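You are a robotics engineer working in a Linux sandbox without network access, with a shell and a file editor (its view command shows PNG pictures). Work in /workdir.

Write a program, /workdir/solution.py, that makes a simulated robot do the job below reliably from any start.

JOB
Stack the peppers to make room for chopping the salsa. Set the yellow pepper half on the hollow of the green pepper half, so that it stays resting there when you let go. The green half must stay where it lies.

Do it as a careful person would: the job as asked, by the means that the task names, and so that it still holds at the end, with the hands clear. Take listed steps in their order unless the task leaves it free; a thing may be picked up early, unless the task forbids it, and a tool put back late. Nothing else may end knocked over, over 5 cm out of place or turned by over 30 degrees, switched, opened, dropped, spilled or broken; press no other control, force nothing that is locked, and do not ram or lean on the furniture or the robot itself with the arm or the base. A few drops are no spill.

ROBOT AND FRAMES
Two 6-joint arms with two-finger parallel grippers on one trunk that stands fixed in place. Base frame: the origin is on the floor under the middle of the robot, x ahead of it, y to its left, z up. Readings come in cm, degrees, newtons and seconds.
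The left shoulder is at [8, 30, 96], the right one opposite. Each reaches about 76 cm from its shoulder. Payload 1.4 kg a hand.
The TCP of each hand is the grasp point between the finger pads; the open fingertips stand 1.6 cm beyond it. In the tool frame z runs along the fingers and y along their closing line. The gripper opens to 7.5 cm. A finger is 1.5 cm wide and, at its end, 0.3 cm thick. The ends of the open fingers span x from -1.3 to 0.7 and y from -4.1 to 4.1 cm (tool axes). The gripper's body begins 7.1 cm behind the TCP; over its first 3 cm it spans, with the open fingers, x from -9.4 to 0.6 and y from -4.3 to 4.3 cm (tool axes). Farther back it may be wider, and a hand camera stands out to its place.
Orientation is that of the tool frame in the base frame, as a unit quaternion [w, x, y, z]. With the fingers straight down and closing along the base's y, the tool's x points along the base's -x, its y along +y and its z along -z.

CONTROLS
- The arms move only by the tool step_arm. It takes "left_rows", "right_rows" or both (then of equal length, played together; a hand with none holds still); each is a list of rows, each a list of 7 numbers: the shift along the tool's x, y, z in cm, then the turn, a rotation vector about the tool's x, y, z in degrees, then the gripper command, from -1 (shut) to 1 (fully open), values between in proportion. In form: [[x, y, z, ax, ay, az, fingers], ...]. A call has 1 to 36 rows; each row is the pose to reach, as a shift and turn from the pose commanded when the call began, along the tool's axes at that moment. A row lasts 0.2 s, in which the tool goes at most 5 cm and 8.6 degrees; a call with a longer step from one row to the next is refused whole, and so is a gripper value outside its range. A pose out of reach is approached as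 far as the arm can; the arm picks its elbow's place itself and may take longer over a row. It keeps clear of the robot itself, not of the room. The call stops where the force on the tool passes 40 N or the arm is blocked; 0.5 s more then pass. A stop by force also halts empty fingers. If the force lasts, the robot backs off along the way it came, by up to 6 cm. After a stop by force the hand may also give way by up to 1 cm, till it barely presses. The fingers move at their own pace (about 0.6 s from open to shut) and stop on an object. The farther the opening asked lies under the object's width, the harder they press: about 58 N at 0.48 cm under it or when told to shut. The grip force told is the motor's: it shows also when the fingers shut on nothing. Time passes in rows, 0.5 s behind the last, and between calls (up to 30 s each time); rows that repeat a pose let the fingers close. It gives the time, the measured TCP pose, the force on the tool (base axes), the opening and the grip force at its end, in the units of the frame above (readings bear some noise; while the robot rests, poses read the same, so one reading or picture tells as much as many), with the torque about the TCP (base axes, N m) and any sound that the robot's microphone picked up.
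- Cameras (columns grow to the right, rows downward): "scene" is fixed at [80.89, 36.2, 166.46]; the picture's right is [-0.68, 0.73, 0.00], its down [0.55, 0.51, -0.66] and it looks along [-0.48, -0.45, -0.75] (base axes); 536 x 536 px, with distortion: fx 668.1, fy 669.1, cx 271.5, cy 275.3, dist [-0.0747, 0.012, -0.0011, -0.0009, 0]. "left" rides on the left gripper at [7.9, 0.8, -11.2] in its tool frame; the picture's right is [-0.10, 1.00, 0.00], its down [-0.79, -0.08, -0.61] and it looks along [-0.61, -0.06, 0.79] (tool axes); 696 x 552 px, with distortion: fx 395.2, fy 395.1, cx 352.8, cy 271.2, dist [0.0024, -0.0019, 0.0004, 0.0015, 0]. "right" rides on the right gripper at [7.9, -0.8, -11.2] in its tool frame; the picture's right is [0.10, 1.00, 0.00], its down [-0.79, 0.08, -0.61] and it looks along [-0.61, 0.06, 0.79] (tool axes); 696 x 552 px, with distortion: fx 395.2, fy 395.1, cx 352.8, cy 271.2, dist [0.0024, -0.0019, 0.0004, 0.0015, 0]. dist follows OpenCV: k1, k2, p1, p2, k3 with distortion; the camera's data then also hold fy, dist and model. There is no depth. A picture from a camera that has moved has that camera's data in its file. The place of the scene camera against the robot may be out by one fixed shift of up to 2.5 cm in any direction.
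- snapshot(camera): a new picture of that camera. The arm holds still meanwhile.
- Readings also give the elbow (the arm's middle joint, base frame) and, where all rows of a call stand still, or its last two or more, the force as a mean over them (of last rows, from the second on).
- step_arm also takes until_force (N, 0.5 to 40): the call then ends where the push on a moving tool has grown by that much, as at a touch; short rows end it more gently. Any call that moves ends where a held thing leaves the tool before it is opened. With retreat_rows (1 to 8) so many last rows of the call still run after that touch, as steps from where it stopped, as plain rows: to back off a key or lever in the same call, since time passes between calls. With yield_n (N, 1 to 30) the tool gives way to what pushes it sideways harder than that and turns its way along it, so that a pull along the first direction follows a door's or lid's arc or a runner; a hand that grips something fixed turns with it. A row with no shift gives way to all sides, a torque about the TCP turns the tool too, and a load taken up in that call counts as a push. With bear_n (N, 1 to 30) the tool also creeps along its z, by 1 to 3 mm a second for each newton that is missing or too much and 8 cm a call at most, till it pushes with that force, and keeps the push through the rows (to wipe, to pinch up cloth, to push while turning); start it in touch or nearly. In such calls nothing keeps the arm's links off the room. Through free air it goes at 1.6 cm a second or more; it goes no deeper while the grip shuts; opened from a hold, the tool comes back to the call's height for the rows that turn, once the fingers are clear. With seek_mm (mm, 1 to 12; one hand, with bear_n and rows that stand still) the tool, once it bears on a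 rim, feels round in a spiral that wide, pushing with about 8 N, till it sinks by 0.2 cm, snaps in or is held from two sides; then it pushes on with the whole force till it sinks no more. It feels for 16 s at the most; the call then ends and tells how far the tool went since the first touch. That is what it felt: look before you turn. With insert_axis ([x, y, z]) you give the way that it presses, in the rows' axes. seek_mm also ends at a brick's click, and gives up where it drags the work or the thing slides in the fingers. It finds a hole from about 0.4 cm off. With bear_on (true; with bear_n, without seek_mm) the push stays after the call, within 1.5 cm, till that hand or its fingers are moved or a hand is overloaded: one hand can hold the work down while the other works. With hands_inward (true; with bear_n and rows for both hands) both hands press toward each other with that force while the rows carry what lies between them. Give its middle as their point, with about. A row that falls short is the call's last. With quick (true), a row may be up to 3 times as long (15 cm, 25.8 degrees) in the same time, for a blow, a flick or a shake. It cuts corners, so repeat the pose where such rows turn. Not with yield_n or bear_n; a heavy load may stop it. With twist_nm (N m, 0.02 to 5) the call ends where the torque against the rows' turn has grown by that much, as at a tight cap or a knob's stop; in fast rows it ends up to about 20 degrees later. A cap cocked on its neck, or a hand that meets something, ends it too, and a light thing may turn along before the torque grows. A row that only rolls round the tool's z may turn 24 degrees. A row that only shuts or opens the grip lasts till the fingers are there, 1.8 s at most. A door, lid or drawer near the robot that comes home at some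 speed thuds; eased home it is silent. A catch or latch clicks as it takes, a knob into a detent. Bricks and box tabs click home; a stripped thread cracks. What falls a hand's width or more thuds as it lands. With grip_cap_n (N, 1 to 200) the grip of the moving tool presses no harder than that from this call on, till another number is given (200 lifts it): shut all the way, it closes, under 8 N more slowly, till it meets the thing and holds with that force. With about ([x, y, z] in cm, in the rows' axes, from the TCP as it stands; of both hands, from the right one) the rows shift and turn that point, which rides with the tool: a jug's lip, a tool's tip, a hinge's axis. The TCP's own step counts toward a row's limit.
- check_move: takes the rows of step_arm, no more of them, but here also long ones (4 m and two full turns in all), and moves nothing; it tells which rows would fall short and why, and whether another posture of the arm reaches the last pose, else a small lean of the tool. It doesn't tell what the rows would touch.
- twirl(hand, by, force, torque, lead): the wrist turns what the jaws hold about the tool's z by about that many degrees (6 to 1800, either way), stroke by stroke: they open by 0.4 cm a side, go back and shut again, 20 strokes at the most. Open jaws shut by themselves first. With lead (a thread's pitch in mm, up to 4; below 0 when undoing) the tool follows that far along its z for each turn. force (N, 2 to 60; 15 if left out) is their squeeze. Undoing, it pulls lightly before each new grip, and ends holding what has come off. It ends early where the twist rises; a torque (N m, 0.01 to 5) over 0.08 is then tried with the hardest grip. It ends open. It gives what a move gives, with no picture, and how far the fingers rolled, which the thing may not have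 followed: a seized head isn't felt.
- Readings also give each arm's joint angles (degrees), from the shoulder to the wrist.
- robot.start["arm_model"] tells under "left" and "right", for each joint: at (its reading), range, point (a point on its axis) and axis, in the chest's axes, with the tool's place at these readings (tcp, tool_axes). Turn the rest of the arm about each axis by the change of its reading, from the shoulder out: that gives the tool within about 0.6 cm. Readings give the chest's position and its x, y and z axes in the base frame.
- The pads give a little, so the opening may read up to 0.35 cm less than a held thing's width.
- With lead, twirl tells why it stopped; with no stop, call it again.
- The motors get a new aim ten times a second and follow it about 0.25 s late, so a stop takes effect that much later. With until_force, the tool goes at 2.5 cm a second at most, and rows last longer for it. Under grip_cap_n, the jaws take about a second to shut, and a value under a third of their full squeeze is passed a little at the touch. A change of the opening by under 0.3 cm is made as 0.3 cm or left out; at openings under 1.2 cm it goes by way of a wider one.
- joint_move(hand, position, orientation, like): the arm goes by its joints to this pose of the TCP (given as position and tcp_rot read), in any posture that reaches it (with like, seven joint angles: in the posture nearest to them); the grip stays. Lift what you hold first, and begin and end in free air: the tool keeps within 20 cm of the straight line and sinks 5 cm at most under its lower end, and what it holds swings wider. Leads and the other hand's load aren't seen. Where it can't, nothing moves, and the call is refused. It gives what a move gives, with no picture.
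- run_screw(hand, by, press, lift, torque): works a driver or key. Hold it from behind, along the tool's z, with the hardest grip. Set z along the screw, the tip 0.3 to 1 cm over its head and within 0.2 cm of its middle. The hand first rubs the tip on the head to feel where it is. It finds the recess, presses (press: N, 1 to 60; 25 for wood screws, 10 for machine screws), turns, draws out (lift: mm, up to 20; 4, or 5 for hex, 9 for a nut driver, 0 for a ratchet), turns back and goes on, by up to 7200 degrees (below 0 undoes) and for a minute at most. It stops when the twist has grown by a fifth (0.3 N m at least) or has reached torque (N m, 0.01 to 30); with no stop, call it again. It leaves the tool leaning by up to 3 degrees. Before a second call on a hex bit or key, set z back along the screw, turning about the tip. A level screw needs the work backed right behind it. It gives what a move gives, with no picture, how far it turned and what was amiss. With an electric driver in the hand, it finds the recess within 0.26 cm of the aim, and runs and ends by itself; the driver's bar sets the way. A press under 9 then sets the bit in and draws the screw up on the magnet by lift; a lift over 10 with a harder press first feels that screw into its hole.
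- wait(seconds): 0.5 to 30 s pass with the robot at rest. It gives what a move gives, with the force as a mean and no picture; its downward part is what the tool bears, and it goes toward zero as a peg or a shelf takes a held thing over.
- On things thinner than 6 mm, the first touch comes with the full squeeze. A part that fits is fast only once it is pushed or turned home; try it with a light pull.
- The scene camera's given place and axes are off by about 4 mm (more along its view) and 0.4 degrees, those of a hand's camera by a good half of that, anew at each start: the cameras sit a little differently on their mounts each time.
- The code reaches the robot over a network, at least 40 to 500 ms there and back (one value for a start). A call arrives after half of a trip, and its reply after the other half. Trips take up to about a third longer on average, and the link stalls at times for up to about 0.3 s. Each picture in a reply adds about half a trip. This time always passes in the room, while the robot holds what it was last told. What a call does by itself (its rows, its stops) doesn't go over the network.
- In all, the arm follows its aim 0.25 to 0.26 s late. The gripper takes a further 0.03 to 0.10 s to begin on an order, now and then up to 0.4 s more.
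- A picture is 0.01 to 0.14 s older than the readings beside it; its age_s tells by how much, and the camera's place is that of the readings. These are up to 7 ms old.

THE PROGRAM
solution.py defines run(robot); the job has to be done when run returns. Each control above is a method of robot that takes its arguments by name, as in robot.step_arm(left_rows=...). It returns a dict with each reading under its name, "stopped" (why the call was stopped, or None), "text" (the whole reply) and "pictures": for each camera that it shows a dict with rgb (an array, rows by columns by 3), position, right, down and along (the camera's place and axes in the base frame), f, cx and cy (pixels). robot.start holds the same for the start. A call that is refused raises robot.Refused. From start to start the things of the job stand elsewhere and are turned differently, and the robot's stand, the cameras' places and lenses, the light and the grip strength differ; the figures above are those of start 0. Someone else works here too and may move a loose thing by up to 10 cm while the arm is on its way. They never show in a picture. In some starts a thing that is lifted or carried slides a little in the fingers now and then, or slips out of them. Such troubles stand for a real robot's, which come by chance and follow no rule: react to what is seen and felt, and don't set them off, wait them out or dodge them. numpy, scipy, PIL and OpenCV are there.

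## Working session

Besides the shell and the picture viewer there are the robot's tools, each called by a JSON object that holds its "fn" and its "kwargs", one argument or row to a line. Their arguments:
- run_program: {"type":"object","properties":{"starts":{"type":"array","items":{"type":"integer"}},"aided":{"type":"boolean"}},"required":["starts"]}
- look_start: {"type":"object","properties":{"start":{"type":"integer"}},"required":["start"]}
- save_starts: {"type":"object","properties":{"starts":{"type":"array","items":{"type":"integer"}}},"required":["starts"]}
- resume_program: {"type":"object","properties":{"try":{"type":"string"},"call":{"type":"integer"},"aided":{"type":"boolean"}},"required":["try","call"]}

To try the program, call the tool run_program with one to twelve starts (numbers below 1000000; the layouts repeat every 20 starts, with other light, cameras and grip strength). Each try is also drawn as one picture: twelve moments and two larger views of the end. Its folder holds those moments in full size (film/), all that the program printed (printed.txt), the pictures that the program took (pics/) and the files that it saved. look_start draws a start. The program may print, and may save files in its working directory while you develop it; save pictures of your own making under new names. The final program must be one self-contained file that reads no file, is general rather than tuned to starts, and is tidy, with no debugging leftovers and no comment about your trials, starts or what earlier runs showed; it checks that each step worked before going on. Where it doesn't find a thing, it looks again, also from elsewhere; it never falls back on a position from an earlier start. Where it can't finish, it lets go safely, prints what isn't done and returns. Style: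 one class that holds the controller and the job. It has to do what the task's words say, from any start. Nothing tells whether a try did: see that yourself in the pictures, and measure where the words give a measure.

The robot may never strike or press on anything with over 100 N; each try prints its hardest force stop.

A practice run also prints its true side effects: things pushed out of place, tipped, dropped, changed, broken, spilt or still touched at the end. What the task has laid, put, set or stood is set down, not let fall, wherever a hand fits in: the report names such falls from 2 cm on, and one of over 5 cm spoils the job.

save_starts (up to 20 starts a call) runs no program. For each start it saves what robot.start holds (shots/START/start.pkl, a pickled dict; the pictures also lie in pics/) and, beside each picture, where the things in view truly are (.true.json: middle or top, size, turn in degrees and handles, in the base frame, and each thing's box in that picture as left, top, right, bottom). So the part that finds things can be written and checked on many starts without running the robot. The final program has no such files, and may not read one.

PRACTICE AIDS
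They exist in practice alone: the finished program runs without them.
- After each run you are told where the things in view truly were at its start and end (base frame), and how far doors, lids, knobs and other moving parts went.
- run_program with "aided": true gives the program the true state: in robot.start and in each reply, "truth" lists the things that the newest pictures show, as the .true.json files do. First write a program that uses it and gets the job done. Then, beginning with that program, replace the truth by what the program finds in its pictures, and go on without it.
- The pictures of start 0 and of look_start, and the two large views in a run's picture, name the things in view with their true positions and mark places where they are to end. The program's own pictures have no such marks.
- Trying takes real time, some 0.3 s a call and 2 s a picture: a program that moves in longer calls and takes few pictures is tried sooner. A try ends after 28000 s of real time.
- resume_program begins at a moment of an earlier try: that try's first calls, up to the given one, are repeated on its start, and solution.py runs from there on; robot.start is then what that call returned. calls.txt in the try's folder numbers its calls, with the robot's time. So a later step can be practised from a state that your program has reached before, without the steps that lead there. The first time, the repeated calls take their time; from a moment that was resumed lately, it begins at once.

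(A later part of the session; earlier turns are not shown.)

```bash
cd /workdir && cat dev/vis.py && cat dev/e3.py
```

```text
import cv2
import numpy as np
from scipy import ndimage
from scipy.interpolate import CubicSpline
from scipy.optimize import least_squares
from scipy.spatial.transform import Rotation

COUNTER = 90.0
SHAPES = {
    "yellow": dict(
        rim=[33, 35, 34, 35, 38, 37, 36, 35, 36, 36, 36, 36, 33, 35, 39, 38, 38, 37, 37, 37, 39, 41, 39, 32],
        belly=[29, 32, 30, 32, 35, 34, 31, 32, 32, 32, 33, 34, 32, 33, 36, 35, 34, 34, 35, 36, 36, 38, 35, 29],
        foot=[24, 25, 25, 24, 23, 22, 23, 26, 26, 25, 28, 27],
        top=[26, 29, 28, 27, 28, 29, 29, 25, 26, 30, 31, 28]),
    "green": dict(
        rim=[25, 40, 45, 41, 37, 36, 36, 38, 41, 43, 41, 41, 45, 41, 36, 33, 32, 32, 34, 35, 34, 30, 25, 19],
        belly=[32, 45, 45, 38, 34, 30, 27, 26, 34, 39, 38, 37, 42, 34, 28, 27, 27, 29, 30, 31, 32, 33, 29, 27],
        foot=[19, 29, 28, 28, 30, 29, 28, 24, 21, 21, 21, 17],
        top=[34, 33, 32, 33, 34, 33, 30, 32, 34, 35, 34, 31]),
}
def turn(v): return Rotation.from_rotvec(v, degrees=True).as_matrix()
def skin(shape):
    around = np.radians(np.arange(0, 360, 5))
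    def ring(mm):
        return CubicSpline(np.linspace(0, 2*np.pi, len(mm)+1), mm+mm[:1], bc_type="periodic")(around)/10
    levels = np.array([0.01, 0.04, 0.09, 0.16, 0.25, 0.36, 0.49, 0.64, 0.81, 1.0])
    radius = CubicSpline(np.sqrt([0, 0.15, 0.6, 1]), [0*around]+[ring(shape[k]) for k in ("foot", "belly", "rim")])(np.sqrt(levels))
    return np.stack([radius*np.cos(around), radius*np.sin(around), levels[:, None]*ring(shape["top"])], -1)
SKIN={k:skin(v) for k,v in SHAPES.items()}
def make_view(p):
    axes = Rotation.from_matrix([p["right"], p["down"], p["along"]]).as_matrix()
    return dict(rgb=p["rgb"], axes=axes, eye=np.array(p["position"], float), dist=np.array(p["dist"], float),
                lens=np.array([[p["f"], 0, p["cx"]], [0, p["fy"], p["cy"]], [0, 0, 1.0]]),
                masks=colour_masks(p["rgb"]), hidden=np.zeros(p["rgb"].shape[:2], bool))
def project(view, points):
    local = (points-view["eye"]) @ view["axes"].T
    xy = local[..., :2]/np.maximum(local[..., 2:], 0.5)
    r2 = np.minimum((xy**2).sum(-1, keepdims=True), 2)
    k1, k2, p1, p2 = view["dist"][:4]
    xy = xy*(1+k1*r2+k2*r2**2+2*(xy@[p2, p1])[..., None])+r2*[p2, p1]
    return xy*view["lens"].diagonal()[:2]+view["lens"][:2, 2]
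def ray_to(view, px, z):
    xy = cv2.undistortPoints(np.array([[px]], float), view["lens"], view["dist"]).ravel()
    ray = np.append(xy, 1) @ view["axes"]
    return view["eye"]+ray*(z-view["eye"][2])/min(ray[2], -0.05)
def colour_masks(rgb):
    image = cv2.GaussianBlur(rgb.astype(np.float32), (0, 0), 1.0)+6
    small = cv2.resize(image, None, fx=1/8, fy=1/8, interpolation=cv2.INTER_AREA)
    r, g, b = np.moveaxis(small, 2, 0)
    grey = (g < 1.75*b) & (g < 1.05*r) & (r < 1.38*g) & (g > 55)
    tint = cv2.GaussianBlur(small*(grey/g)[..., None], (0, 0), 5)+1e-3
    image /= cv2.resize(tint/tint[..., 1:2], image.shape[1::-1])
    h, s, v = np.moveaxis(cv2.cvtColor(image, cv2.COLOR_RGB2HSV), 2, 0)
    cores = {"yellow": (h > 37) & (h < 62) & (s > 0.68), "green": (h > 76) & (h < 140) & (s > 0.45)}
    fringes = {"yellow": (h < 90) & ((h > 28) & (s > 0.64) | (h > 44) & (s > 0.24) & (s*v > 40)), "green": (h > 55) & (h < 150) & (s > 0.24)}
    away = {n: ndimage.distance_transform_edt(~ndimage.binary_opening(c, np.ones((3, 3)))) for n, c in cores.items()}
    nearest = np.minimum(np.minimum(*away.values()), 15)
    masks = {}
    for name in cores:
        mask = (fringes[name] & (away[name] <= nearest)).astype(np.uint8)
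        mask = cv2.morphologyEx(mask, cv2.MORPH_CLOSE, cv2.getStructuringElement(cv2.MORPH_ELLIPSE, (7, 7)))
        masks[name] = ndimage.binary_opening(ndimage.binary_fill_holes(mask), np.ones((3, 3)))
    return masks
def paint(view, outlines):
    mask = np.zeros(view["hidden"].shape, np.uint8)
    for o in outlines: cv2.fillPoly(mask, [np.int32(np.round(o*8))], 1, shift=3)
    return mask
def fit(view, name, p, R, spread, mask=None, hidden=None, rounds=4, field=None):
    mask = view["masks"][name] if mask is None else mask
    hidden = view["hidden"] if hidden is None else hidden
    if field is None: field = ndimage.distance_transform_edt(~mask)-ndimage.distance_transform_edt(mask)
    px = np.linalg.norm(p-view["eye"])/view["lens"][0, 0]
    mid=np.array([0,0,2.]); c=p+R@mid; body=(SKIN[name]-mid)@R.T
    spread=np.array(spread,float); free=spread>0
    def posed(x,pts):
        d=np.zeros(6); d[free]=x*spread[free]
        return c+d[:3]+pts@turn(d[3:]).T
    x=np.zeros(free.sum())
    for scale in [0.6,0.25,0.1,0.07][:rounds]:
        uv=project(view,posed(x,body))
        inner=cv2.erode(paint(view,uv),np.ones((3,3),np.uint8))|hidden
        edge=body[ndimage.map_coordinates(inner,[uv[...,1],uv[...,0]],order=0,cval=1)==0]
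        if len(edge)<15: return p,R,0,0
        def miss(x):
            uv=project(view,posed(x,edge))
            e=(ndimage.map_coordinates(field,uv.T[::-1],order=1,mode='nearest')+1.0)*px/scale
            return np.r_[np.sign(e)*np.sqrt(np.log1p(e*e))*(scale/.07)*np.sqrt(25/len(edge)),x]
        x=least_squares(miss,x,diff_step=None,max_nfev=8,ftol=1e-3).x
    d=np.zeros(6); d[free]=x*spread[free]; R=turn(d[3:])@R; p=c+d[:3]-R@mid
    model=paint(view,project(view,SKIN[name]@R.T+p))>0
    lab=ndimage.label(mask)[0]; blob=np.isin(lab,np.unique(lab[model&mask]))&mask
    iou=(model&blob&~hidden).sum()/max(1,((model|blob)&~hidden).sum())
    return p,R,iou,(model&~hidden).sum()/max(1,model.sum())
def search(view,name):
    lab,n=ndimage.label(view['masks'][name]); out=[]
    for k in range(1,n+1):
        blob=lab==k; c=ray_to(view,ndimage.center_of_mass(blob)[::-1],COUNTER+2)-[0,0,2]
        size=paint(view,project(view,SKIN[name]+c)).sum()
        if not .4*size<blob.sum()<1.6*size: continue
        field = ndimage.distance_transform_edt(~blob)-ndimage.distance_transform_edt(blob)
        r=[fit(view,name,c,turn([0,0,a]),[2,2,0,0,0,30],blob,rounds=3,field=field) for a in range(0,360,30)]
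        r.sort(key=lambda x:-x[2]); out.append(r)
    out.sort(key=lambda r:-r[0][2])
    return out
def yaw(R): return np.degrees(np.arctan2(R[1,0],R[0,0]))
SIFT=cv2.SIFT_create()
def speckles(view,c,half=18,res=.07):
    g=np.arange(-half,half,res); X=np.stack(np.broadcast_arrays(c[0]+g[None,:],c[1]+g[:,None],COUNTER),-1)
    uv=project(view,X).astype(np.float32)
    im=np.log(cv2.remap(cv2.cvtColor(view['rgb'],cv2.COLOR_RGB2GRAY).astype(np.float32),uv[...,0],uv[...,1],cv2.INTER_LINEAR)+10)
    im=cv2.GaussianBlur(im,(0,0),1.3)-cv2.GaussianBlur(im,(0,0),9)
    im=np.uint8(np.clip(128+50*im/(np.sqrt(cv2.GaussianBlur(im*im,(0,0),18))+.02),0,255))
    k,d=SIFT.detectAndCompute(im,None); pt=np.array([x.pt for x in k])
    return np.c_[c[:2]-half+pt*res,np.full(len(pt),COUNTER)],d
def finger_mask(view,p,R,gap):
    polys=[]
    for s in (1,-1):
        g=gap/2
        P=np.array([[x,s*y,z] for z,xs,ys in ((1.6,(-1.3,.7),(g,g+.35)),(-7.1,(-9.4,.6),(g,g+3.6))) for x in xs for y in ys])
        polys.append(cv2.convexHull(project(view,P@R.T+p).astype(np.float32))[:,0])
    P=np.array([[x,y,z] for z in (-6.5,-9) for x in (-12,.6) for y in (-9,9)])
    polys.append(cv2.convexHull(project(view,P@R.T+p).astype(np.float32))[:,0])
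    return cv2.dilate(paint(view,polys),np.ones((13,13),np.uint8))>0
class X(Dev):
    def init(s):
        s.scene=make_view(s.r.start['pictures']['scene']); s.fix={h:(np.zeros(3),np.eye(3)) for h in s.g}; s.n=0
    def true(s,h):
        p,R=s.pose(h); return p+s.fix[h][0],s.fix[h][1]@R
    def look(s,h,c):
        v=make_view(s.snap(h)['pictures'][h]); a,da=speckles(s.scene,c); b,db=speckles(v,c)
        m=[x[0] for x in cv2.BFMatcher().knnMatch(db,da,k=2) if x[0].distance<.8*x[1].distance]
        a=a[[x.trainIdx for x in m]]; b=b[[x.queryIdx for x in m]]
        inl=cv2.findHomography(b[:,:2],a[:,:2],cv2.RANSAC,.15)[1].ravel()>0
        ok,rv,tv=cv2.solvePnP(a[inl],project(v,b[inl]),v['lens'],v['dist'],cv2.Rodrigues(v['axes'])[0],(-v['axes']@v['eye']).reshape(3,1),True)
        A=cv2.Rodrigues(rv)[0]; eye=-A.T@tv.ravel(); dR=A.T@v['axes']; p,R=s.pose(h)
        s.fix[h]=(eye+dR@(p-v['eye'])-p,dR); v['axes']=A; v['eye']=eye
        v['hidden']=finger_mask(v,*s.true(h),s.last[h+'_finger_gap'])
        print('  look',h,inl.sum(),s.fix[h][0],Rot.from_matrix(dR).as_rotvec(degrees=True),'tcp',s.true(h)[0])
        return v
    def read(s,h,p,R): return p-s.fix[h][0],s.fix[h][1].T@R
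    def nudge(s,h,p,R,**kw):
        pt,Rt=s.true(h); pc,Rc=s.cmd[h]
        return s.move(h,pc+p-pt,R@Rt.T@Rc,**kw)
    def show(s,v,*poses):
        im=v['rgb'].copy(); cv2.drawContours(im,cv2.findContours(v['hidden'].astype(np.uint8),0,1)[0],-1,(255,0,0))
        for n,p,R in poses:
            uv=project(v,SKIN[n]@R.T+p); cv2.drawContours(im,cv2.findContours(paint(v,uv),0,1)[0],-1,(255,0,255)); cv2.polylines(im,[np.int32(uv[-1])],True,(0,255,255))
        cv2.imwrite(f'v{s.n:02d}.png',im[...,::-1]); s.n+=1
    def tr(s,tag):
        for n in ('yellow','green'):
            t=s.truth(n)
            if t: print('  TRUE',tag,n,t['centre'],t.get('yaw'),'tilt',t.get('tilt'),t.get('foot_top_z'))
def tiltof(R): return np.degrees(np.arccos(min(1,R[2,2])))
def pinch(phi,tilt,side,depth):
    rim=SKIN['yellow'][-1]; i=int(round(phi/5))%72
    t=rim[(i+4)%72]-rim[i-4]; n=unit([t[1],-t[0],0])
    R=tool(np.degrees(np.arctan2(-n[1],-n[0])),tilt,90*side)
    return rim[i]-.35*n+(depth-1.6)*R[:,2],R
def run(robot):
    d=X(robot); d.init(); h,o='left','right'
    yp,yR=search(d.scene,'yellow')[0][0][:2]; gp,gR=search(d.scene,'green')[0][0][:2]
    az=np.degrees(np.arctan2(yp[1]-30,yp[0]-6)); want=(az+180-yaw(yR))%360
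    phi=min(list(range(70,151,5))+list(range(235,301,5)),key=lambda a:abs((a-want+180)%360-180))
    lp,lR=pinch(phi,TILT,SIDE,DEPTH); print('phi',phi,want)
    P,R=yp+yR@lp,yR@lR; print(ik(h,P,R))
    d.g[h]=-1+2*2.4/7.5
    d.swing(h,P-9*R[:,2],R,lift=2)
    for back in (4,2,0,None):
        v=d.look(h,yp); yp,yR,iou,vis=fit(v,'yellow',yp,yR,[2,2,.5,0,0,20]); d.show(v,('yellow',yp,yR)); print('yellow',yp,yaw(yR),iou,vis); d.tr('')
        P,R=yp+yR@lp,yR@lR
        if back is None: print('off',R.T@(d.true(h)[0]-P)); break
        d.nudge(h,P-back*R[:,2],R,v=1,tag='in')
    d.move(h,*d.cmd[h],g=-1,hold=6,grip_cap_n=CAP,tag='shut')
    v=d.look(h,yp); yp,yR,iou,vis=fit(v,'yellow',yp,yR,[.7,.7,.7,15,15,10]); d.show(v,('yellow',yp,yR)); print('yellow',yp,yaw(yR),tiltof(yR),iou,vis); d.tr('shut')
    P,R=d.true(h); lp,lR=R.T@(yp-P),R.T@yR
    d.move(h,d.cmd[h][0]+[0,0,5],v=1,tag='lift')
    def held(tag):
        nonlocal lp,lR,gp,gR
        v=d.look(h,d.true(h)[0]); P,R=d.true(h)
        yp,yR,iou,vis=fit(v,'yellow',P+R@lp,R@lR,[.7,.7,.7,15,15,10]); lp,lR=R.T@(yp-P),R.T@yR
        print(tag,'yellow',yp,yaw(yR),tiltof(yR),iou,vis,'in hand',lp+2*lR[:,2])
        g=fit(v,'green',gp,gR,[1,1,.3,0,0,10],hidden=v['hidden']|ndimage.binary_dilation(v['masks']['yellow'],iterations=6)); print('   green',g[0],yaw(g[1]),g[2:])
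        if g[2]>.8 and g[3]>.3: gp,gR=g[:2]
        d.show(v,('yellow',yp,yR),('green',gp,gR)); d.tr(tag); return yp,yR
    yp,yR=held('lifted')
    az=np.degrees(np.arctan2(gp[1]-30,gp[0]-6)); R=tool(az,PTILT,90*SIDE)
    Ro=tool(np.degrees(np.arctan2(gp[1]+30,gp[0]-6))+10,50,0); d.swing(o,gp+[0,0,4]-Ro@[0,0,14],Ro)
    def aim(up): return gp+gR@[.15,.35,0]+[0,0,2.5+2+up]-R@(lp+2*lR[:,2])
    d.swing(h,*d.read(h,aim(3),R)); yp,yR=held('over')
    for up in (1.2,.6,.2,-.2):
        d.nudge(h,aim(up),R,v=.5,tag='down'); held(f'up{up}')
    d.snap(o)
    d.move(h,*d.cmd[h],g=-1+2*2.0/7.5,hold=5,tag='open'); d.snap(o); d.tr('open')
    d.move(h,d.cmd[h][0]-8*R[:,2],v=1,tag='out'); d.snap(o); d.tr('out'); d.look(h,gp); d.r.wait(seconds=3); d.snap('scene'); d.tr('end'); d.save()
```

```bash
cd /workdir && ls runs/005_start9 runs/005_start9/pics && cat runs/005_start9/printed.txt | cut -c1-260 && cat runs/005_start9/calls.txt | cut -c1-160; cat shots/9/pics/*scene*.true.json | head -80
```

```text
runs/005_start9:
calls.txt
film
film.png
log.pkl
pics
printed.txt
solution.py
v00.png
v01.png
v02.png
v03.png
v04.png
v05.png
v06.png
v07.png
v08.png
v09.png
v10.png

runs/005_start9/pics:
000_left.json
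000_left.png
000_right.json
000_right.png
000_scene.json
000_scene.png
002_left.json
002_left.png
005_left.json
005_left.png
007_left.json
007_left.png
010_left.json
010_left.png
012_left.json
012_left.png
015_left.json
015_left.png
019_left.json
019_left.png
022_left.json
022_left.png
024_left.json
024_left.png
026_left.json
026_left.png
029_left.json
029_left.png
030_right.json
030_right.png
032_right.json
032_right.png
035_right.json
035_right.png
036_left.json
036_left.png
039_scene.json
039_scene.png
phi 255 254.85679500193476
(array([ -9.72,  16.7 , 102.22,  36.39,   4.04,  81.28]), np.float64(37.005055806670725))
 left t 4.4 err [-0.04 -0.07  0.02] [-0.4   0.33  0.44] None
  look left 651 [ 0.15  1.1  -0.08] [-0.92  0.58  1.  ] tcp [ 45.84  29.17 100.99]
yellow [52.79 27.96 89.99] -78.11829875788126 0.9636426592797784 0.963265306122449
  TRUE  yellow [52.5, 27.4, 91.5] -78.0 tilt 0 [90.0, 93.1]
  TRUE  green [43.8, 1.3, 91.8] -97.0 tilt 0 [90.0, 93.6]
in left t 7.5 to [47.61 27.16 96.57] err [-0.02  0.09  0.37] [-0.58 -0.4   0.44] F [-0.6, 0.7, 2.0] gap 2.41 0.1 q [11.8, 10.1, 0.0, 101.7, 42.4, 95.1, -81.4] None []
  look left 501 [ 0.19  1.14 -0.09] [-0.88  0.57  0.99] tcp [47.78 28.39 96.85]
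yellow [52.79 27.96 90.  ] -77.68375105954772 0.9622470747947508 0.8970117395944504
  TRUE  yellow [52.5, 27.4, 91.5] -78.0 tilt 0 [90.0, 93.1]
  TRUE  green [43.8, 1.3, 91.8] -97.0 tilt 0 [90.0, 93.6]
in left t 10.2 to [48.38 26.91 94.43] err [-0.05  0.1   0.42] [-0.41 -0.27 -0.07] F [-1.4, 0.7, 1.9] gap 2.41 0.2 q [12.0, 13.1, 0.0, 102.6, 39.3, 95.2, -81.4] None []
  look left 443 [ 0.23  1.15 -0.12] [-0.84  0.57  0.98] tcp [48.56 28.16 94.73]
yellow [52.78 27.97 90.03] -76.59684692649853 0.9646204846822131 0.8336326134433389
  TRUE  yellow [52.5, 27.4, 91.5] -78.0 tilt 0 [90.0, 93.1]
  TRUE  green [43.8, 1.3, 91.8] -97.0 tilt 0 [90.0, 93.6]
in left t 12.6 to [49.2  26.83 92.63] err [0.08 0.14 0.46] [-0.23 -0.3  -0.22] F [2.1, -0.7, 1.0] gap 2.41 0.1 q [11.9, 16.2, 0.0, 102.8, 36.0, 95.8, -80.1] None []
  look left 337 [ 0.23  1.17 -0.13] [-0.85  0.58  0.95] tcp [49.51 28.14 92.96]
yellow [52.81 28.   89.96] -74.88955455721964 0.9574953568585832 0.763784409357692
  TRUE  yellow [52.5, 27.4, 91.5] -78.0 tilt 0 [90.0, 93.1]
  TRUE  green [43.8, 1.3, 91.8] -97.0 tilt 0 [90.0, 93.6]
off [ 0.12  0.13 -0.05]
shut left t 17.0 to [49.2  26.83 92.63] err [0.14 0.04 0.39] [-0.09 -0.63 -0.11] F [-0.8, 1.0, 1.2] gap 0.82 8.4 q [12.2, 16.3, 0.0, 103.0, 35.4, 96.1, -79.8] None []
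  look left 395 [ 0.24  1.14 -0.11] [-0.87  0.56  0.95] tcp [49.58 28.01 92.91]
yellow [52.82 26.99 89.54] -77.87795793263487 4.362039805637799 0.9624304602268622 0.6312010137513493
  TRUE shut yellow [52.6, 27.0, 91.8] -85.0 tilt 6 [89.7, 93.8]
  TRUE shut green [43.8, 1.3, 91.8] -97.0 tilt 0 [90.0, 93.6]
lift left t 20.5 to [49.2  26.83 97.63] err [-0.24  0.12 -1.16] [ 0.19  1.77 -0.19] F [0.7, 1.0, -2.5] gap 0.66 5.4 q [12.1, 15.8, 0.0, 94.7, 46.7, 95.9, -79.9] None []
  look left 518 [ 0.19  1.08 -0.16] [-0.74  0.68  0.93] tcp [49.15 28.03 96.31]
lifted yellow [52.57 27.16 91.37] -79.48420465645347 12.435223067485639 0.9767748553007546 0.7184252811997858 in hand [-0.8   2.36  4.23]
   green [44.13  1.74 90.  ] -95.42317770717382 (0, 0)
  TRUE lifted yellow [52.5, 27.2, 93.5] -80.0 tilt 4 [91.6, 95.4]
  TRUE lifted green [43.8, 1.3, 91.8] -97.0 tilt 0 [90.0, 93.6]
 right t 25.8 err [ 0.02  0.07 -0.1 ] [-0.62  0.08 -0.19] None
 left t 28.3 err [-0.01  0.18 -0.07] [0.45 0.3  0.51] None
  look left 552 [ 0.55  0.93 -0.28] [0.39 0.86 1.09] tcp [ 42.13   4.56 100.14]
over yellow [44.61  1.61 94.81] -118.08377536643381 7.3846732221681695 0.979080394116807 0.7354133333333334 in hand [-0.83  2.27  4.63]
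   green [44.12  1.72 89.81] -95.27651279253236 (np.float64(0.9461221688400824), np.float64(0.39796342477140484))
  TRUE over yellow [44.5, 1.9, 97.4] -116.0 tilt 4 [95.5, 99.2]
  TRUE over green [43.8, 1.3, 91.8] -97.0 tilt 0 [90.0, 93.6]
down left t 31.0 to [41.18  3.49 99.1 ] err [ 0.23  0.06 -0.2 ] [0.57 0.49 0.61] F [3.9, -2.5, 1.2] gap 0.66 5.0 q [43.5, 14.9, 0.0, 91.1, 48.5, 92.8, -84.7] None []
  look left 547 [ 0.53  0.92 -0.31] [0.51 0.85 1.02] tcp [41.94  4.47 98.59]
up1.2 yellow [44.44  1.24 93.15] -119.27443000637828 7.906869078197102 0.9776480637813212 0.7396446537514717 in hand [-0.87  2.24  4.83]
   green [44.12  1.71 89.88] -94.75574619121805 (np.float64(0.9360561056105611), np.float64(0.29441055645462466))
  TRUE up1.2 yellow [44.3, 1.7, 95.9] -117.0 tilt 2 [94.1, 97.6]
  TRUE up1.2 green [43.8, 1.3, 91.8] -97.0 tilt 0 [90.0, 93.6]
down left t 33.2 to [40.95  3.69 98.86] err [-0.03  0.24 -0.68] [1.23 1.1  0.63] F [3.6, -2.5, 0.7] gap 0.66 5.1 q [43.6, 14.1, 0.0, 93.5, 47.4, 92.8, -84.6] None []
  look left 536 [ 0.58  0.96 -0.35] [0.46 0.91 1.06] tcp [41.5   4.89 97.83]
up0.6 yellow [44.01  1.42 92.14] -120.2074436843858 9.724451301117302 0.9763532763532764 0.754525072455843 in hand [-0.99  2.33  5.12]
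   green [44.23  1.54 89.61] -94.20950359782134 (np.float64(0.9245351804593511), np.float64(0.16293829332663065))
  TRUE up0.6 yellow [43.8, 2.1, 95.1] -117.0 tilt 3 [93.3, 96.9]
  TRUE up0.6 green [43.8, 1.3, 91.8] -97.0 tilt 0 [90.0, 93.6]
down left t 35.5 to [41.06  3.67 99.19] err [-0.1   0.32 -0.86] [1.37 1.41 0.6 ] F [3.9, -4.4, 0.8] gap 0.66 5.0 q [43.4, 13.5, 0.0, 94.1, 46.8, 92.6, -84.9] None []
  look left 530 [ 0.48  0.86 -0.38] [0.52 0.89 0.89] tcp [41.44  4.85 97.95]
up0.2 yellow [43.95  1.56 92.54] -120.09770357105947 8.905897175822615 0.9802622303679684 0.750925975629395 in hand [-0.85  2.31  4.84]
   green [44.19  1.57 89.68] -95.05886124175748 (np.float64(0.9278646664538781), np.float64(0.1860406411712735))
  TRUE up0.2 yellow [43.8, 2.1, 95.3] -117.0 tilt 3 [93.5, 97.0]
  TRUE up0.2 green [43.8, 1.3, 91.8] -97.0 tilt 0 [90.0, 93.6]
down left t 37.7 to [41.26  3.52 98.77] err [-0.09  0.36 -0.52] [1.09 1.05 0.36] F [5.4, -4.4, 2.3] gap 0.66 4.8 q [43.4, 13.4, 0.0, 94.6, 45.6, 92.6, -84.9] None []
  look left 522 [ 0.48  0.87 -0.36] [0.49 0.88 0.89] tcp [41.65  4.75 97.89]
up-0.2 yellow [44.13  1.32 92.49] -119.49427607210964 9.822018645759284 0.9788469812132511 0.738576497150844 in hand [-0.94  2.28  4.89]
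   green [44.12  1.69 89.86] -95.40841099987833 (np.float64(0.9472075576549042), np.float64(0.21241370883988026))
  TRUE up-0.2 yellow [44.0, 1.9, 95.3] -117.0 tilt 2 [93.6, 96.9]
  TRUE up-0.2 green [43.8, 1.3, 91.8] -97.0 tilt 0 [90.0, 93.6]
open left t 41.7 to [41.26  3.52 98.77] err [-0.05  0.22 -0.5 ] [0.73 0.72 0.28] F [3.2, -2.5, 0.5] gap 1.98 0.1 q [43.5, 13.3, 0.0, 95.0, 44.9, 92.6, -85.0] None []
  TRUE open yellow [44.0, 1.9, 94.6] -117.0 tilt 3 [92.9, 96.4]
  TRUE open green [43.8, 1.3, 91.8] -97.0 tilt 0 [90.0, 93.6]
out left t 45.0 to [ 38.55   5.53 106.02] err [ 0.05  0.48 -1.13] [2.05 1.24 0.31] F [0.2, 2.1, -4.8] gap 1.95 0.1 q [44.0, 7.4, 0.0, 86.5, 60.5, 93.4, -84.7] None []
  TRUE out yellow [44.0, 1.9, 94.6] -117.0 tilt 3 [92.9, 96.4]
  TRUE out green [43.8, 1.3, 91.8] -97.0 tilt 0 [90.0, 93.6]
  look left 929 [ 0.49  0.84 -0.27] [0.54 0.81 1.06] tcp [ 39.09   6.85 104.62]
  TRUE end yellow [44.0, 1.9, 94.6] -117.0 tilt 3 [92.9, 96.4]
  TRUE end green [43.8, 1.3, 91.8] -97.0 tilt 0 [90.0, 93.6]
1 4.4 s step_arm
2 4.9 s snapshot
3 7.5 s step_arm
4 8.0 s snapshot
5 10.2 s step_arm
6 10.6 s snapshot
7 12.6 s step_arm
8 13.0 s snapshot
9 17.0 s step_arm
10 17.5 s snapshot
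11 20.5 s step_arm
12 20.9 s snapshot
13 25.8 s step_arm
14 28.3 s step_arm
15 28.7 s snapshot
16 31.0 s step_arm
17 31.4 s snapshot
18 33.2 s step_arm
19 33.6 s snapshot
20 35.5 s step_arm
21 35.9 s snapshot
22 37.7 s step_arm
23 38.1 s snapshot
24 39.2 s snapshot
25 41.7 s step_arm
26 42.2 s snapshot
27 45.0 s step_arm
28 45.4 s snapshot
29 46.1 s snapshot
30 50.7 s wait
31 51.1 s snapshot
{"time_s": 0.0, "things": [{"name": "yellow pepper half", "centre": [52.5, 27.4, 91.5], "size": [6.7, 7.3, 3.1], "yaw": -78.0, "tilt": 0, "foot_top_z": [90.0, 93.1], "box": [341, 418, 396, 477]}, {"name": "green pepper half", "centre": [43.8, 1.3, 91.8], "size": [8.9, 7.0, 3.6], "yaw": -97.0, "tilt": 0, "foot_top_z": [90.0, 93.6], "box": [155, 314, 220, 368]}, {"name": "kitchen scale tare button", "centre": [45.8, -73.1, 91.9], "handles": [[45.8, -73.1, 92.1]], "moves": "slides", "axis": [0.0, 0.0, -1.0], "now": -0.0, "shut_open": [0.0, 0.2]}, {"name": "kitchen scale", "centre": [54.0, -67.0, 90.9], "size": [17.0, 22.0, 1.8], "yaw": -86.0, "tilt": 0, "foot_top_z": [90.0, 91.8]}, {"name": "top pan unit pan drawer", "centre": [54.6, -65.4, 77.0], "handles": [[30.2, -65.4, 78.8]], "moves": "slides", "axis": [-1.0, 0.0, 0.0], "now": 0.0, "shut_open": [0.0, 47.5]}]}
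```

View /workdir/dev/s.png

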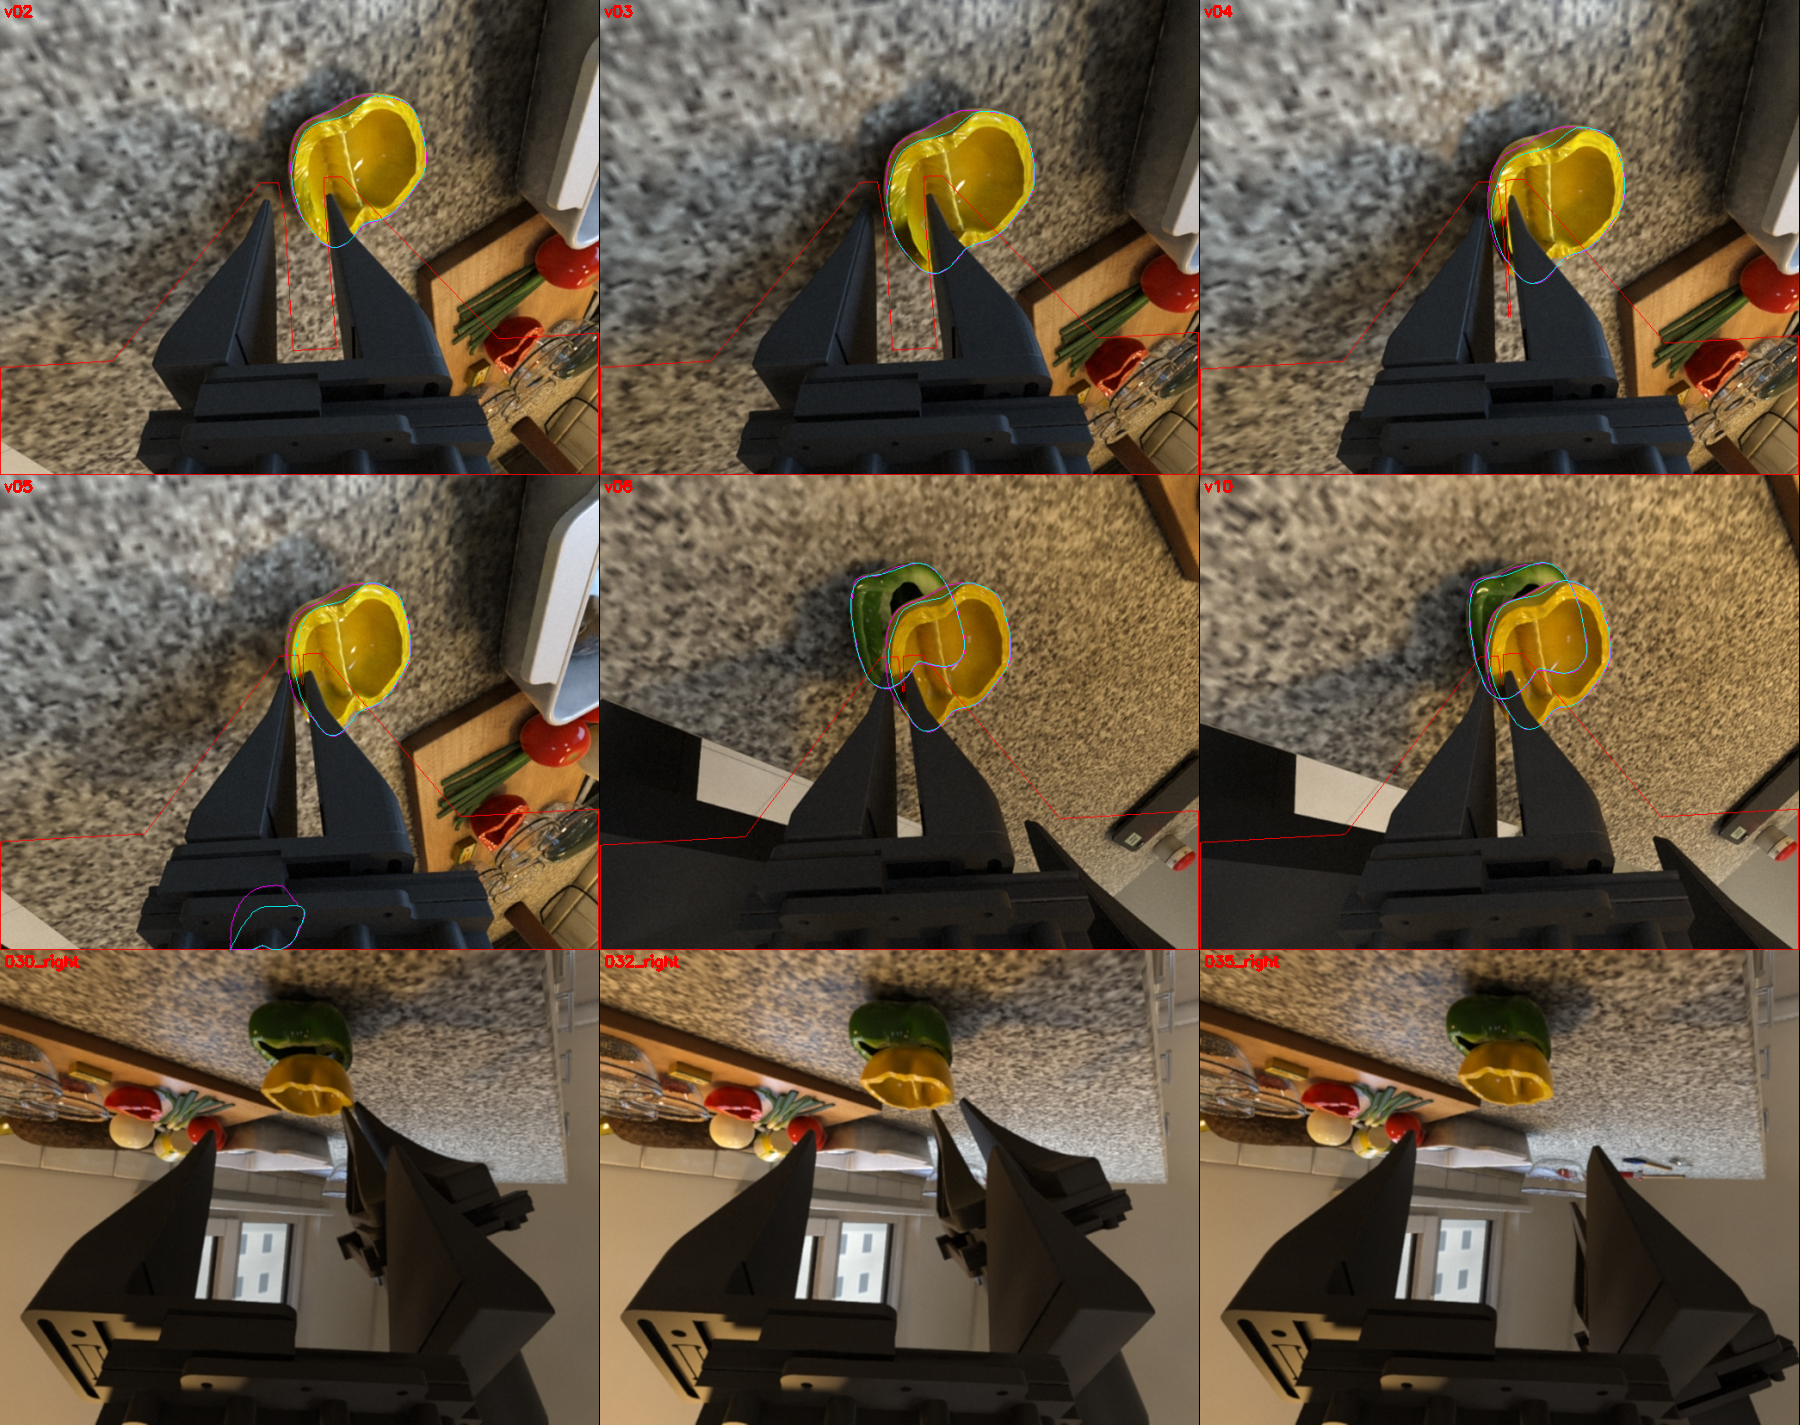

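```bash
cd /workdir && cat > solution.py <<'E'
def run(robot):
    G=lambda w:-1+2*w/7.5
    def grip(w,n=1,**k):
        r=robot.step_arm(left_rows=[[0,0,0,0,0,0,G(w)]]*n,**k); return r
    for frm in (1.6,2.2,1.3):
      for w in (1.0,.95,.9,.9,.85,.85,.8,.8,.75):
        r0=grip(frm); r=grip(w)
        print(frm,r0['left_finger_gap'],'->',w,round(r['time_s']-r0['time_s'],2),r['left_finger_gap'],r['left_gripper_force'])
    print(r['text'])
E
```

```text
(no output)
```

{"fn": "resume_program", "kwargs": {
  "try": "005_start9",
  "call": 8,
  "aided": true
}}

```text
start 9: the program ran to its end; ended at 95 s after 54 calls; force stops 0; side effects: yellow pepper broken; yellow pepper is still touched; picture: runs/012_start9/film.png
truly, at the start (base frame, cm): yellow pepper half middle [52.5, 27.4, 91.5], turned -78.0 degrees; green pepper half middle [43.8, 1.3, 91.8], turned -97.0 degrees; kitchen scale tare button middle [45.8, -73.1, 91.9], slid to -0.0 (shut 0.0, open 0.2); kitchen scale middle [54.0, -67.0, 90.9], turned -86.0 degrees; top pan unit pan drawer middle [54.6, -65.4, 77.0], slid to 0.0 (shut 0.0, open 47.5)
truly, at the end (base frame, cm): yellow pepper half middle [52.5, 26.8, 91.7], turned -89.0 degrees; green pepper half middle [43.8, 1.3, 91.8], turned -97.0 degrees; tomato middle [72.2, 12.9, 94.1]; spring onion middle [73.1, 11.7, 92.3], turned -162.0 degrees; spring onion middle [73.5, 9.4, 92.2], turned -159.0 degrees; baking dish middle [79.5, 29.6, 93.1], turned -82.0 degrees; spring onion middle [74.7, 8.0, 92.2], turned -152.0 degrees; red pepper half middle [69.6, 1.5, 93.4], turned -87.0 degrees; kitchen scale tare button middle [45.8, -73.1, 91.9], slid to -0.0 (shut 0.0, open 0.2); stock cube middle [67.9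, -4.4, 92.3], turned -90.0 degrees; chopping board middle [74.8, 0.0, 90.9], turned -78.0 degrees; kitchen scale middle [54.0, -67.0, 90.9], turned -86.0 degrees; peeled onion middle [82.3, 6.9, 94.6], turned -90.0 degrees; paprika bowl middle [74.6, -4.3, 93.7], turned -90.0 degrees; pepper bowl middle [68.7, -10.8, 93.7], turned -90.0 degrees; top pan unit pan drawer middle [54.6, -65.4, 77.0], slid to 0.0 (shut 0.0, open 47.5)
truly, parts that move: kitchen scale tare button slides from 0 (shut) to 2 (open) mm: -0 at the start, -0 to -0 on the way, -0 at the end; top pan unit pan drawer slides from 0 (shut) to 475 (open) mm: 0 at the start, 0 to 0 on the way, 0 at the end
1.6 1.62 -> 1.0 5.9 1.02 0.9
1.6 1.62 -> 0.95 2.1 1.02 4.1
1.6 1.62 -> 0.9 1.1 0.96 7.2
1.6 1.58 -> 0.9 1.8 1.19 1.6
1.6 1.58 -> 0.85 1.4 0.86 3.7
1.6 1.55 -> 0.85 1.3 0.92 0.5
1.6 1.62 -> 0.8 2.1 0.82 34.1
1.6 1.65 -> 0.8 1.4 0.73 29.3
1.6 1.58 -> 0.75 1.1 0.73 33.2
2.2 2.15 -> 1.0 1.4 1.06 0.0
2.2 2.15 -> 0.95 1.3 0.92 0.8
2.2 2.21 -> 0.9 1.3 0.86 2.9
2.2 2.18 -> 0.9 1.3 0.96 0.4
2.2 2.24 -> 0.85 2.2 0.89 2.4
2.2 2.18 -> 0.85 1.5 0.86 4.8
2.2 2.15 -> 0.8 1.4 0.82 7.0
2.2 2.24 -> 0.8 2.0 0.73 31.9
2.2 2.15 -> 0.75 1.3 0.82 7.0
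1.3 1.35 -> 1.0 1.6 1.06 0.0
1.3 1.35 -> 0.95 1.7 0.89 1.3
1.3 1.29 -> 0.9 1.7 0.99 0.0
1.3 1.29 -> 0.9 1.2 0.99 0.0
1.3 1.29 -> 0.85 1.5 0.86 5.3
1.3 1.25 -> 0.85 1.8 1.25 0.0
1.3 1.32 -> 0.8 1.3 1.25 0.1
1.3 1.29 -> 0.8 1.4 0.86 4.4
1.3 1.25 -> 0.75 1.3 0.82 7.1
time_s: 94.3
left_position: [49.34, 26.93, 92.91]
left_tcp_rot: [0.15, 0.693, 0.686, 0.165]
left_ft_force: [0.4, 0.6, 0.4]
left_mean force: [-0.3, -0.15, -0.01]
left_moment: [0.02, 0.0, 0.0]
left_finger_gap: 0.82
left_gripper_force: 7.1
left_joint angles: [12.2, 16.5, 0.0, 102.9, 35.5, 96.3, -79.8]
left_elbow: [15.3, 28.01, 121.3]
right_position: [23.8, -46.12, 103.38]
right_tcp_rot: [0.003, 0.003, 1.0, 0.001]
right_ft_force: [0.0, 0.2, 0.1]
right_mean force: [-0.02, -0.14, 0.15]
right_moment: [0.02, -0.03, -0.02]
right_finger_gap: 7.49
right_gripper_force: 0.0
right_joint angles: [-36.3, 1.4, 0.0, 90.8, 87.6, 89.6, -35.9]
right_elbow: [8.08, -31.6, 122.39]
left joints allow a turn about the tool's z of: [30.0, -200.0]
chest position: [-0.01, 0.02, 96.01]
chest axes: [[1.0, 0.0, 0.0], [0.0, 1.0, 0.0], [0.0, 0.0, 1.0]]
```

```bash
cd /workdir && for r in 006 007 008 009 010; do echo "=== $r"; cat runs/${r}_start9/solution.py | tail -14 | cut -c1-220; echo "--"; cat runs/${r}_start9/printed.txt | cut -c1-220 | head -40; done
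```

```text
=== 006
def run(robot):
    print(robot.start["text"][:300])
--
taken
=== 007
def run(robot):
    print(robot.start["text"][:300])
--
time_s: 17.0
left_position: [49.34, 26.87, 93.02]
left_tcp_rot: [0.152, 0.693, 0.685, 0.165]
left_ft_force: [-0.8, 1.1, 0.9]
left_mean force: [-1.15, 0.63, 1.04]
left_moment: [-0.08, 0.02, -0.04]
left_finger_gap: 0.82
left_gripper_force: 8.9
left_joint angles: [12.2, 16.3, 0.0, 103.0, 35.4, 96.1, -7
=== 008
def run(robot):
    def show(r): 
        y=[t for t in robot.snapshot(camera='left')['truth'] if t['name'].startswith('yellow')][0]
        print(r['time_s'],r['left_position'],r['left_finger_gap'],r['left_gripper_force'],r['left_ft_force'],y['centre'],y['yaw'],y['tilt'])
    show(robot.step_arm(left_rows=[[0,0,0,0,0,0,-1]],grip_cap_n=3))
    for i in range(3): show(robot.step_arm(left_rows=[[0,0,0,0,0,0,-1]]*3))
    for i in range(3): show(robot.step_arm(left_rows=[[0,-.42*k/2,-.9*k/2,0,0,0,-1] for k in (1,2,3)]))
--
15.4 [49.41, 26.91, 93.03] 0.82 45.2 [-0.7, 2.2, 0.8] [52.6, 27.0, 91.7] -86.0 5
17.5 [49.43, 26.9, 93.02] 0.86 7.1 [-0.7, 0.1, 1.6] [52.6, 27.0, 91.7] -86.0 5
19.6 [49.43, 26.89, 93.02] 0.86 6.3 [0.2, 0.8, 1.3] [52.6, 27.0, 91.7] -86.0 5
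21.8 [49.43, 26.89, 93.02] 0.86 6.6 [0.6, 1.6, 1.3] [52.6, 27.0, 91.7] -86.0 5
24.0 [48.33, 26.98, 93.12] 0.86 6.8 [3.7, -0.3, -0.1] [51.5, 27.1, 91.7] -86.0 4
26.1 [47.0, 26.84, 94.06] 0.86 6.8 [5.9, -1.3, -0.6] [50.2, 27.0, 92.6] -87.0 4
28.2 [45.88, 26.89, 95.04] 0.86 6.5 [8.6, -1.3, -0.3] [49.0, 27.0, 93.6] -87.0 4
=== 009
def run(robot):
    def show(t,r): print(t,r['time_s'],r['left_finger_gap'],r['left_gripper_force'])
    G=lambda w:-1+2*w/7.5
    for w in (1.6,1.25,1.1,1.0,.95,.9,.85,.8,.75):
        show(w,robot.step_arm(left_rows=[[0,0,0,0,0,0,G(w)]]))
        show('  ',robot.wait(seconds=.5))
--
1.6 14.6 1.62 0.3
   16.0 1.62 0.8
1.25 17.1 1.22 0.0
   18.6 1.22 0.3
1.1 20.2 1.12 0.9
   21.6 1.12 0.4
1.0 23.5 0.96 0.7
   25.0 0.96 0.3
0.95 30.9 0.96 0.5
   32.3 0.96 0.3
0.9 34.1 0.79 26.6
   35.5 0.99 0.0
0.85 37.1 0.89 4.3
   38.6 0.89 4.9
0.8 40.5 0.86 5.7
   42.0 0.86 6.1
0.75 43.3 0.79 34.4
   44.8 0.76 34.1
=== 010
def run(robot):
    def show(t,r): print(t,r['time_s'],r['left_finger_gap'],r['left_gripper_force'])
    G=lambda w:-1+2*w/7.5
    for cap,w in ((8,.7),(8,.62),(5,.62),(12,.62),(3,.62),(8,.55)):
        show((cap,w),robot.step_arm(left_rows=[[0,0,0,0,0,0,G(w)]],grip_cap_n=cap))
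        show('  ',robot.wait(seconds=.5)); show('  ',robot.wait(seconds=.5))
        show('open',robot.step_arm(left_rows=[[0,0,0,0,0,0,G(1.8)]]))
--
(8, 0.7) 15.4 0.82 45.1
   16.8 0.86 7.9
   18.2 0.86 8.1
open 19.3 1.85 0.1
(8, 0.62) 21.0 0.86 8.3
   22.4 0.86 7.5
   23.9 0.86 7.9
open 25.2 1.85 0.1
(5, 0.62) 26.9 0.79 44.4
   28.3 0.76 42.9
   29.8 0.76 42.4
open 30.9 1.85 0.0
(12, 0.62) 32.4 0.76 26.2
   33.8 0.76 26.4
   35.2 0.76 26.1
open 36.6 1.78 0.0
(3, 0.62) 38.3 0.73 50.3
   39.8 0.82 7.0
   41.2 0.82 7.8
open 42.5 1.82 0.1
(8, 0.55) 44.2 0.82 8.9
   45.7 0.82 9.6
   47.1 0.82 9.4
open 48.4 1.82 0.0
```

```bash
cd /workdir && cat > solution.py <<'E'
def run(robot):
    G=lambda w:-1+2*w/7.5
    known=set()
    def show(t,r):
        new=[k for k in r if k not in known]; first=not known; known.update(r)
        print(t,r['time_s'],r['left_finger_gap'],r['left_gripper_force'],'' if first else {k:r[k] for k in new})
    def grip(w,n=1,**k):
        r=robot.step_arm(left_rows=[[0,0,0,0,0,0,G(w)]]*n,**k); show((w,k),r); return r
    grip(1.0); grip(1.0)
    grip(0,grip_cap_n=6); 
    for i in range(3): show('  wait',robot.wait(seconds=.5))
    print([t for t in robot.snapshot(camera='left')['truth'] if 'yellow' in t['name']])
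E
```

```text
(no output)
```

{"fn": "resume_program", "kwargs": {
  "try": "005_start9",
  "call": 8,
  "aided": true
}}

```text
start 9: the program ran to its end; ended at 27 s after 7 calls; force stops 0; side effects: yellow pepper is still touched; picture: runs/013_start9/film.png
truly, at the start (base frame, cm): yellow pepper half middle [52.5, 27.4, 91.5], turned -78.0 degrees; green pepper half middle [43.8, 1.3, 91.8], turned -97.0 degrees; kitchen scale tare button middle [45.8, -73.1, 91.9], slid to -0.0 (shut 0.0, open 0.2); kitchen scale middle [54.0, -67.0, 90.9], turned -86.0 degrees; top pan unit pan drawer middle [54.6, -65.4, 77.0], slid to 0.0 (shut 0.0, open 47.5)
truly, at the end (base frame, cm): yellow pepper half middle [52.5, 27.0, 91.7], turned -87.0 degrees; green pepper half middle [43.8, 1.3, 91.8], turned -97.0 degrees; tomato middle [72.2, 12.9, 94.1]; spring onion middle [73.1, 11.7, 92.3], turned -162.0 degrees; spring onion middle [73.5, 9.4, 92.2], turned -159.0 degrees; baking dish middle [79.5, 29.6, 93.1], turned -82.0 degrees; spring onion middle [74.7, 8.0, 92.2], turned -152.0 degrees; red pepper half middle [69.6, 1.5, 93.4], turned -87.0 degrees; kitchen scale tare button middle [45.8, -73.1, 91.9], slid to -0.0 (shut 0.0, open 0.2); stock cube middle [67.9, -4.4, 92.3], turned -90.0 degrees; chopping board middle [74.8, 0.0, 90.9], turned -78.0 degrees; kitchen scale middle [54.0, -67.0, 90.9], turned -86.0 degrees; peeled onion middle [82.3, 6.9, 94.6], turned -90.0 degrees; paprika bowl middle [74.6, -4.3, 93.7], turned -90.0 degrees; pepper bowl middle [68.7, -10.8, 93.7], turned -90.0 degrees; top pan unit pan drawer middle [54.6, -65.4, 77.0], slid to 0.0 (shut 0.0, open 47.5)
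truly, parts that move: kitchen scale tare button slides from 0 (shut) to 2 (open) mm: -0 at the start, -0 to -0 on the way, -0 at the end; top pan unit pan drawer slides from 0 (shut) to 475 (open) mm: 0 at the start, 0 to 0 on the way, 0 at the end
(1.0, {}) 19.2 1.02 0.6 
(1.0, {}) 20.4 1.02 0.0 {}
(0, {'grip_cap_n': 6}) 21.7 0.86 22.5 {}
  wait 23.1 0.86 22.7 {}
  wait 24.5 0.86 23.1 {}
  wait 26.0 0.86 22.7 {}
[{'name': 'yellow pepper half', 'centre': [52.5, 27.0, 91.7], 'size': [6.7, 7.3, 3.1], 'yaw': -87.0, 'tilt': 4, 'foot_top_z': [89.8, 93.5]}]
```

```bash
cd /workdir && cat > solution.py <<'E'
def run(robot):
    G=lambda w:-1+2*w/7.5
    def grip(w,n=1,**k):
        return robot.step_arm(left_rows=[[0,0,0,0,0,0,G(w)]]*n,**k)
    S=lambda r:f"{r['time_s']} {r['left_finger_gap']} {r['left_gripper_force']} |"
    for frm in (1.0,1.1):
      for cap in (6,6,3,12,12,6):
        grip(2.0,grip_cap_n=200); a=grip(frm,3)
        b=grip(0,grip_cap_n=cap); c=robot.wait(seconds=.5); d=robot.wait(seconds=.5)
        print(frm,cap,S(a),S(b),S(c),S(d))
E
```

```text
(no output)
```

{"fn": "resume_program", "kwargs": {
  "try": "005_start9",
  "call": 8,
  "aided": true
}}

```text
start 9: the program ran to its end; ended at 105 s after 60 calls; force stops 0; side effects: yellow pepper broken; yellow pepper is still touched; picture: runs/014_start9/film.png
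truly, at the start (base frame, cm): yellow pepper half middle [52.5, 27.4, 91.5], turned -78.0 degrees; green pepper half middle [43.8, 1.3, 91.8], turned -97.0 degrees; kitchen scale tare button middle [45.8, -73.1, 91.9], slid to -0.0 (shut 0.0, open 0.2); kitchen scale middle [54.0, -67.0, 90.9], turned -86.0 degrees; top pan unit pan drawer middle [54.6, -65.4, 77.0], slid to 0.0 (shut 0.0, open 47.5)
truly, at the end (base frame, cm): yellow pepper half middle [52.5, 27.0, 91.7], turned -92.0 degrees; green pepper half middle [43.8, 1.3, 91.8], turned -97.0 degrees; tomato middle [72.2, 12.9, 94.1]; spring onion middle [73.1, 11.7, 92.3], turned -162.0 degrees; spring onion middle [73.5, 9.4, 92.2], turned -159.0 degrees; baking dish middle [79.5, 29.6, 93.1], turned -82.0 degrees; spring onion middle [74.7, 8.0, 92.2], turned -152.0 degrees; red pepper half middle [69.6, 1.5, 93.4], turned -87.0 degrees; kitchen scale tare button middle [45.8, -73.1, 91.9], slid to -0.0 (shut 0.0, open 0.2); stock cube middle [67.9, -4.4, 92.3], turned -90.0 degrees; chopping board middle [74.8, 0.0, 90.9], turned -78.0 degrees; kitchen scale middle [54.0, -67.0, 90.9], turned -86.0 degrees; peeled onion middle [82.3, 6.9, 94.6], turned -90.0 degrees; paprika bowl middle [74.6, -4.3, 93.7], turned -90.0 degrees; pepper bowl middle [68.7, -10.8, 93.7], turned -90.0 degrees; top pan unit pan drawer middle [54.6, -65.4, 77.0], slid to 0.0 (shut 0.0, open 47.5)
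truly, parts that move: kitchen scale tare button slides from 0 (shut) to 2 (open) mm: -0 at the start, -0 to -0 on the way, -0 at the end; top pan unit pan drawer slides from 0 (shut) to 475 (open) mm: 0 at the start, 0 to 0 on the way, 0 at the end
1.0 6 20.7 1.02 0.8 | 22.0 0.86 22.8 | 23.4 0.86 23.0 | 24.9 0.86 23.4 |
1.0 6 27.9 0.99 3.3 | 29.2 0.86 27.1 | 30.6 0.86 27.5 | 32.0 0.86 27.3 |
1.0 3 35.1 0.96 2.8 | 36.2 0.96 3.4 | 37.6 0.96 3.2 | 39.1 0.96 3.3 |
1.0 12 42.2 0.96 2.9 | 43.4 0.86 27.9 | 44.8 0.82 28.0 | 46.2 0.82 27.4 |
1.0 12 49.1 1.06 0.3 | 50.6 0.92 8.9 | 52.0 0.92 9.1 | 53.5 0.92 8.7 |
1.0 6 56.7 1.02 0.3 | 58.0 0.86 23.3 | 59.5 0.86 23.7 | 60.9 0.86 23.5 |
1.1 6 64.0 1.16 0.0 | 65.5 0.82 6.3 | 66.9 0.86 7.5 | 68.3 0.86 7.8 |
1.1 6 71.4 1.06 0.7 | 72.9 0.76 6.6 | 74.3 0.82 7.6 | 75.8 0.82 8.0 |
1.1 3 78.6 1.12 0.0 | 79.9 0.73 50.3 | 81.3 0.79 6.5 | 82.8 0.79 6.5 |
1.1 12 85.8 1.09 0.0 | 87.2 0.79 10.7 | 88.6 0.79 10.6 | 90.0 0.76 10.4 |
1.1 12 93.1 1.06 0.1 | 94.5 0.76 12.6 | 95.9 0.76 12.4 | 97.3 0.76 11.9 |
1.1 6 100.4 1.06 0.1 | 101.8 0.73 7.0 | 103.2 0.76 10.0 | 104.7 0.76 10.1 |
```

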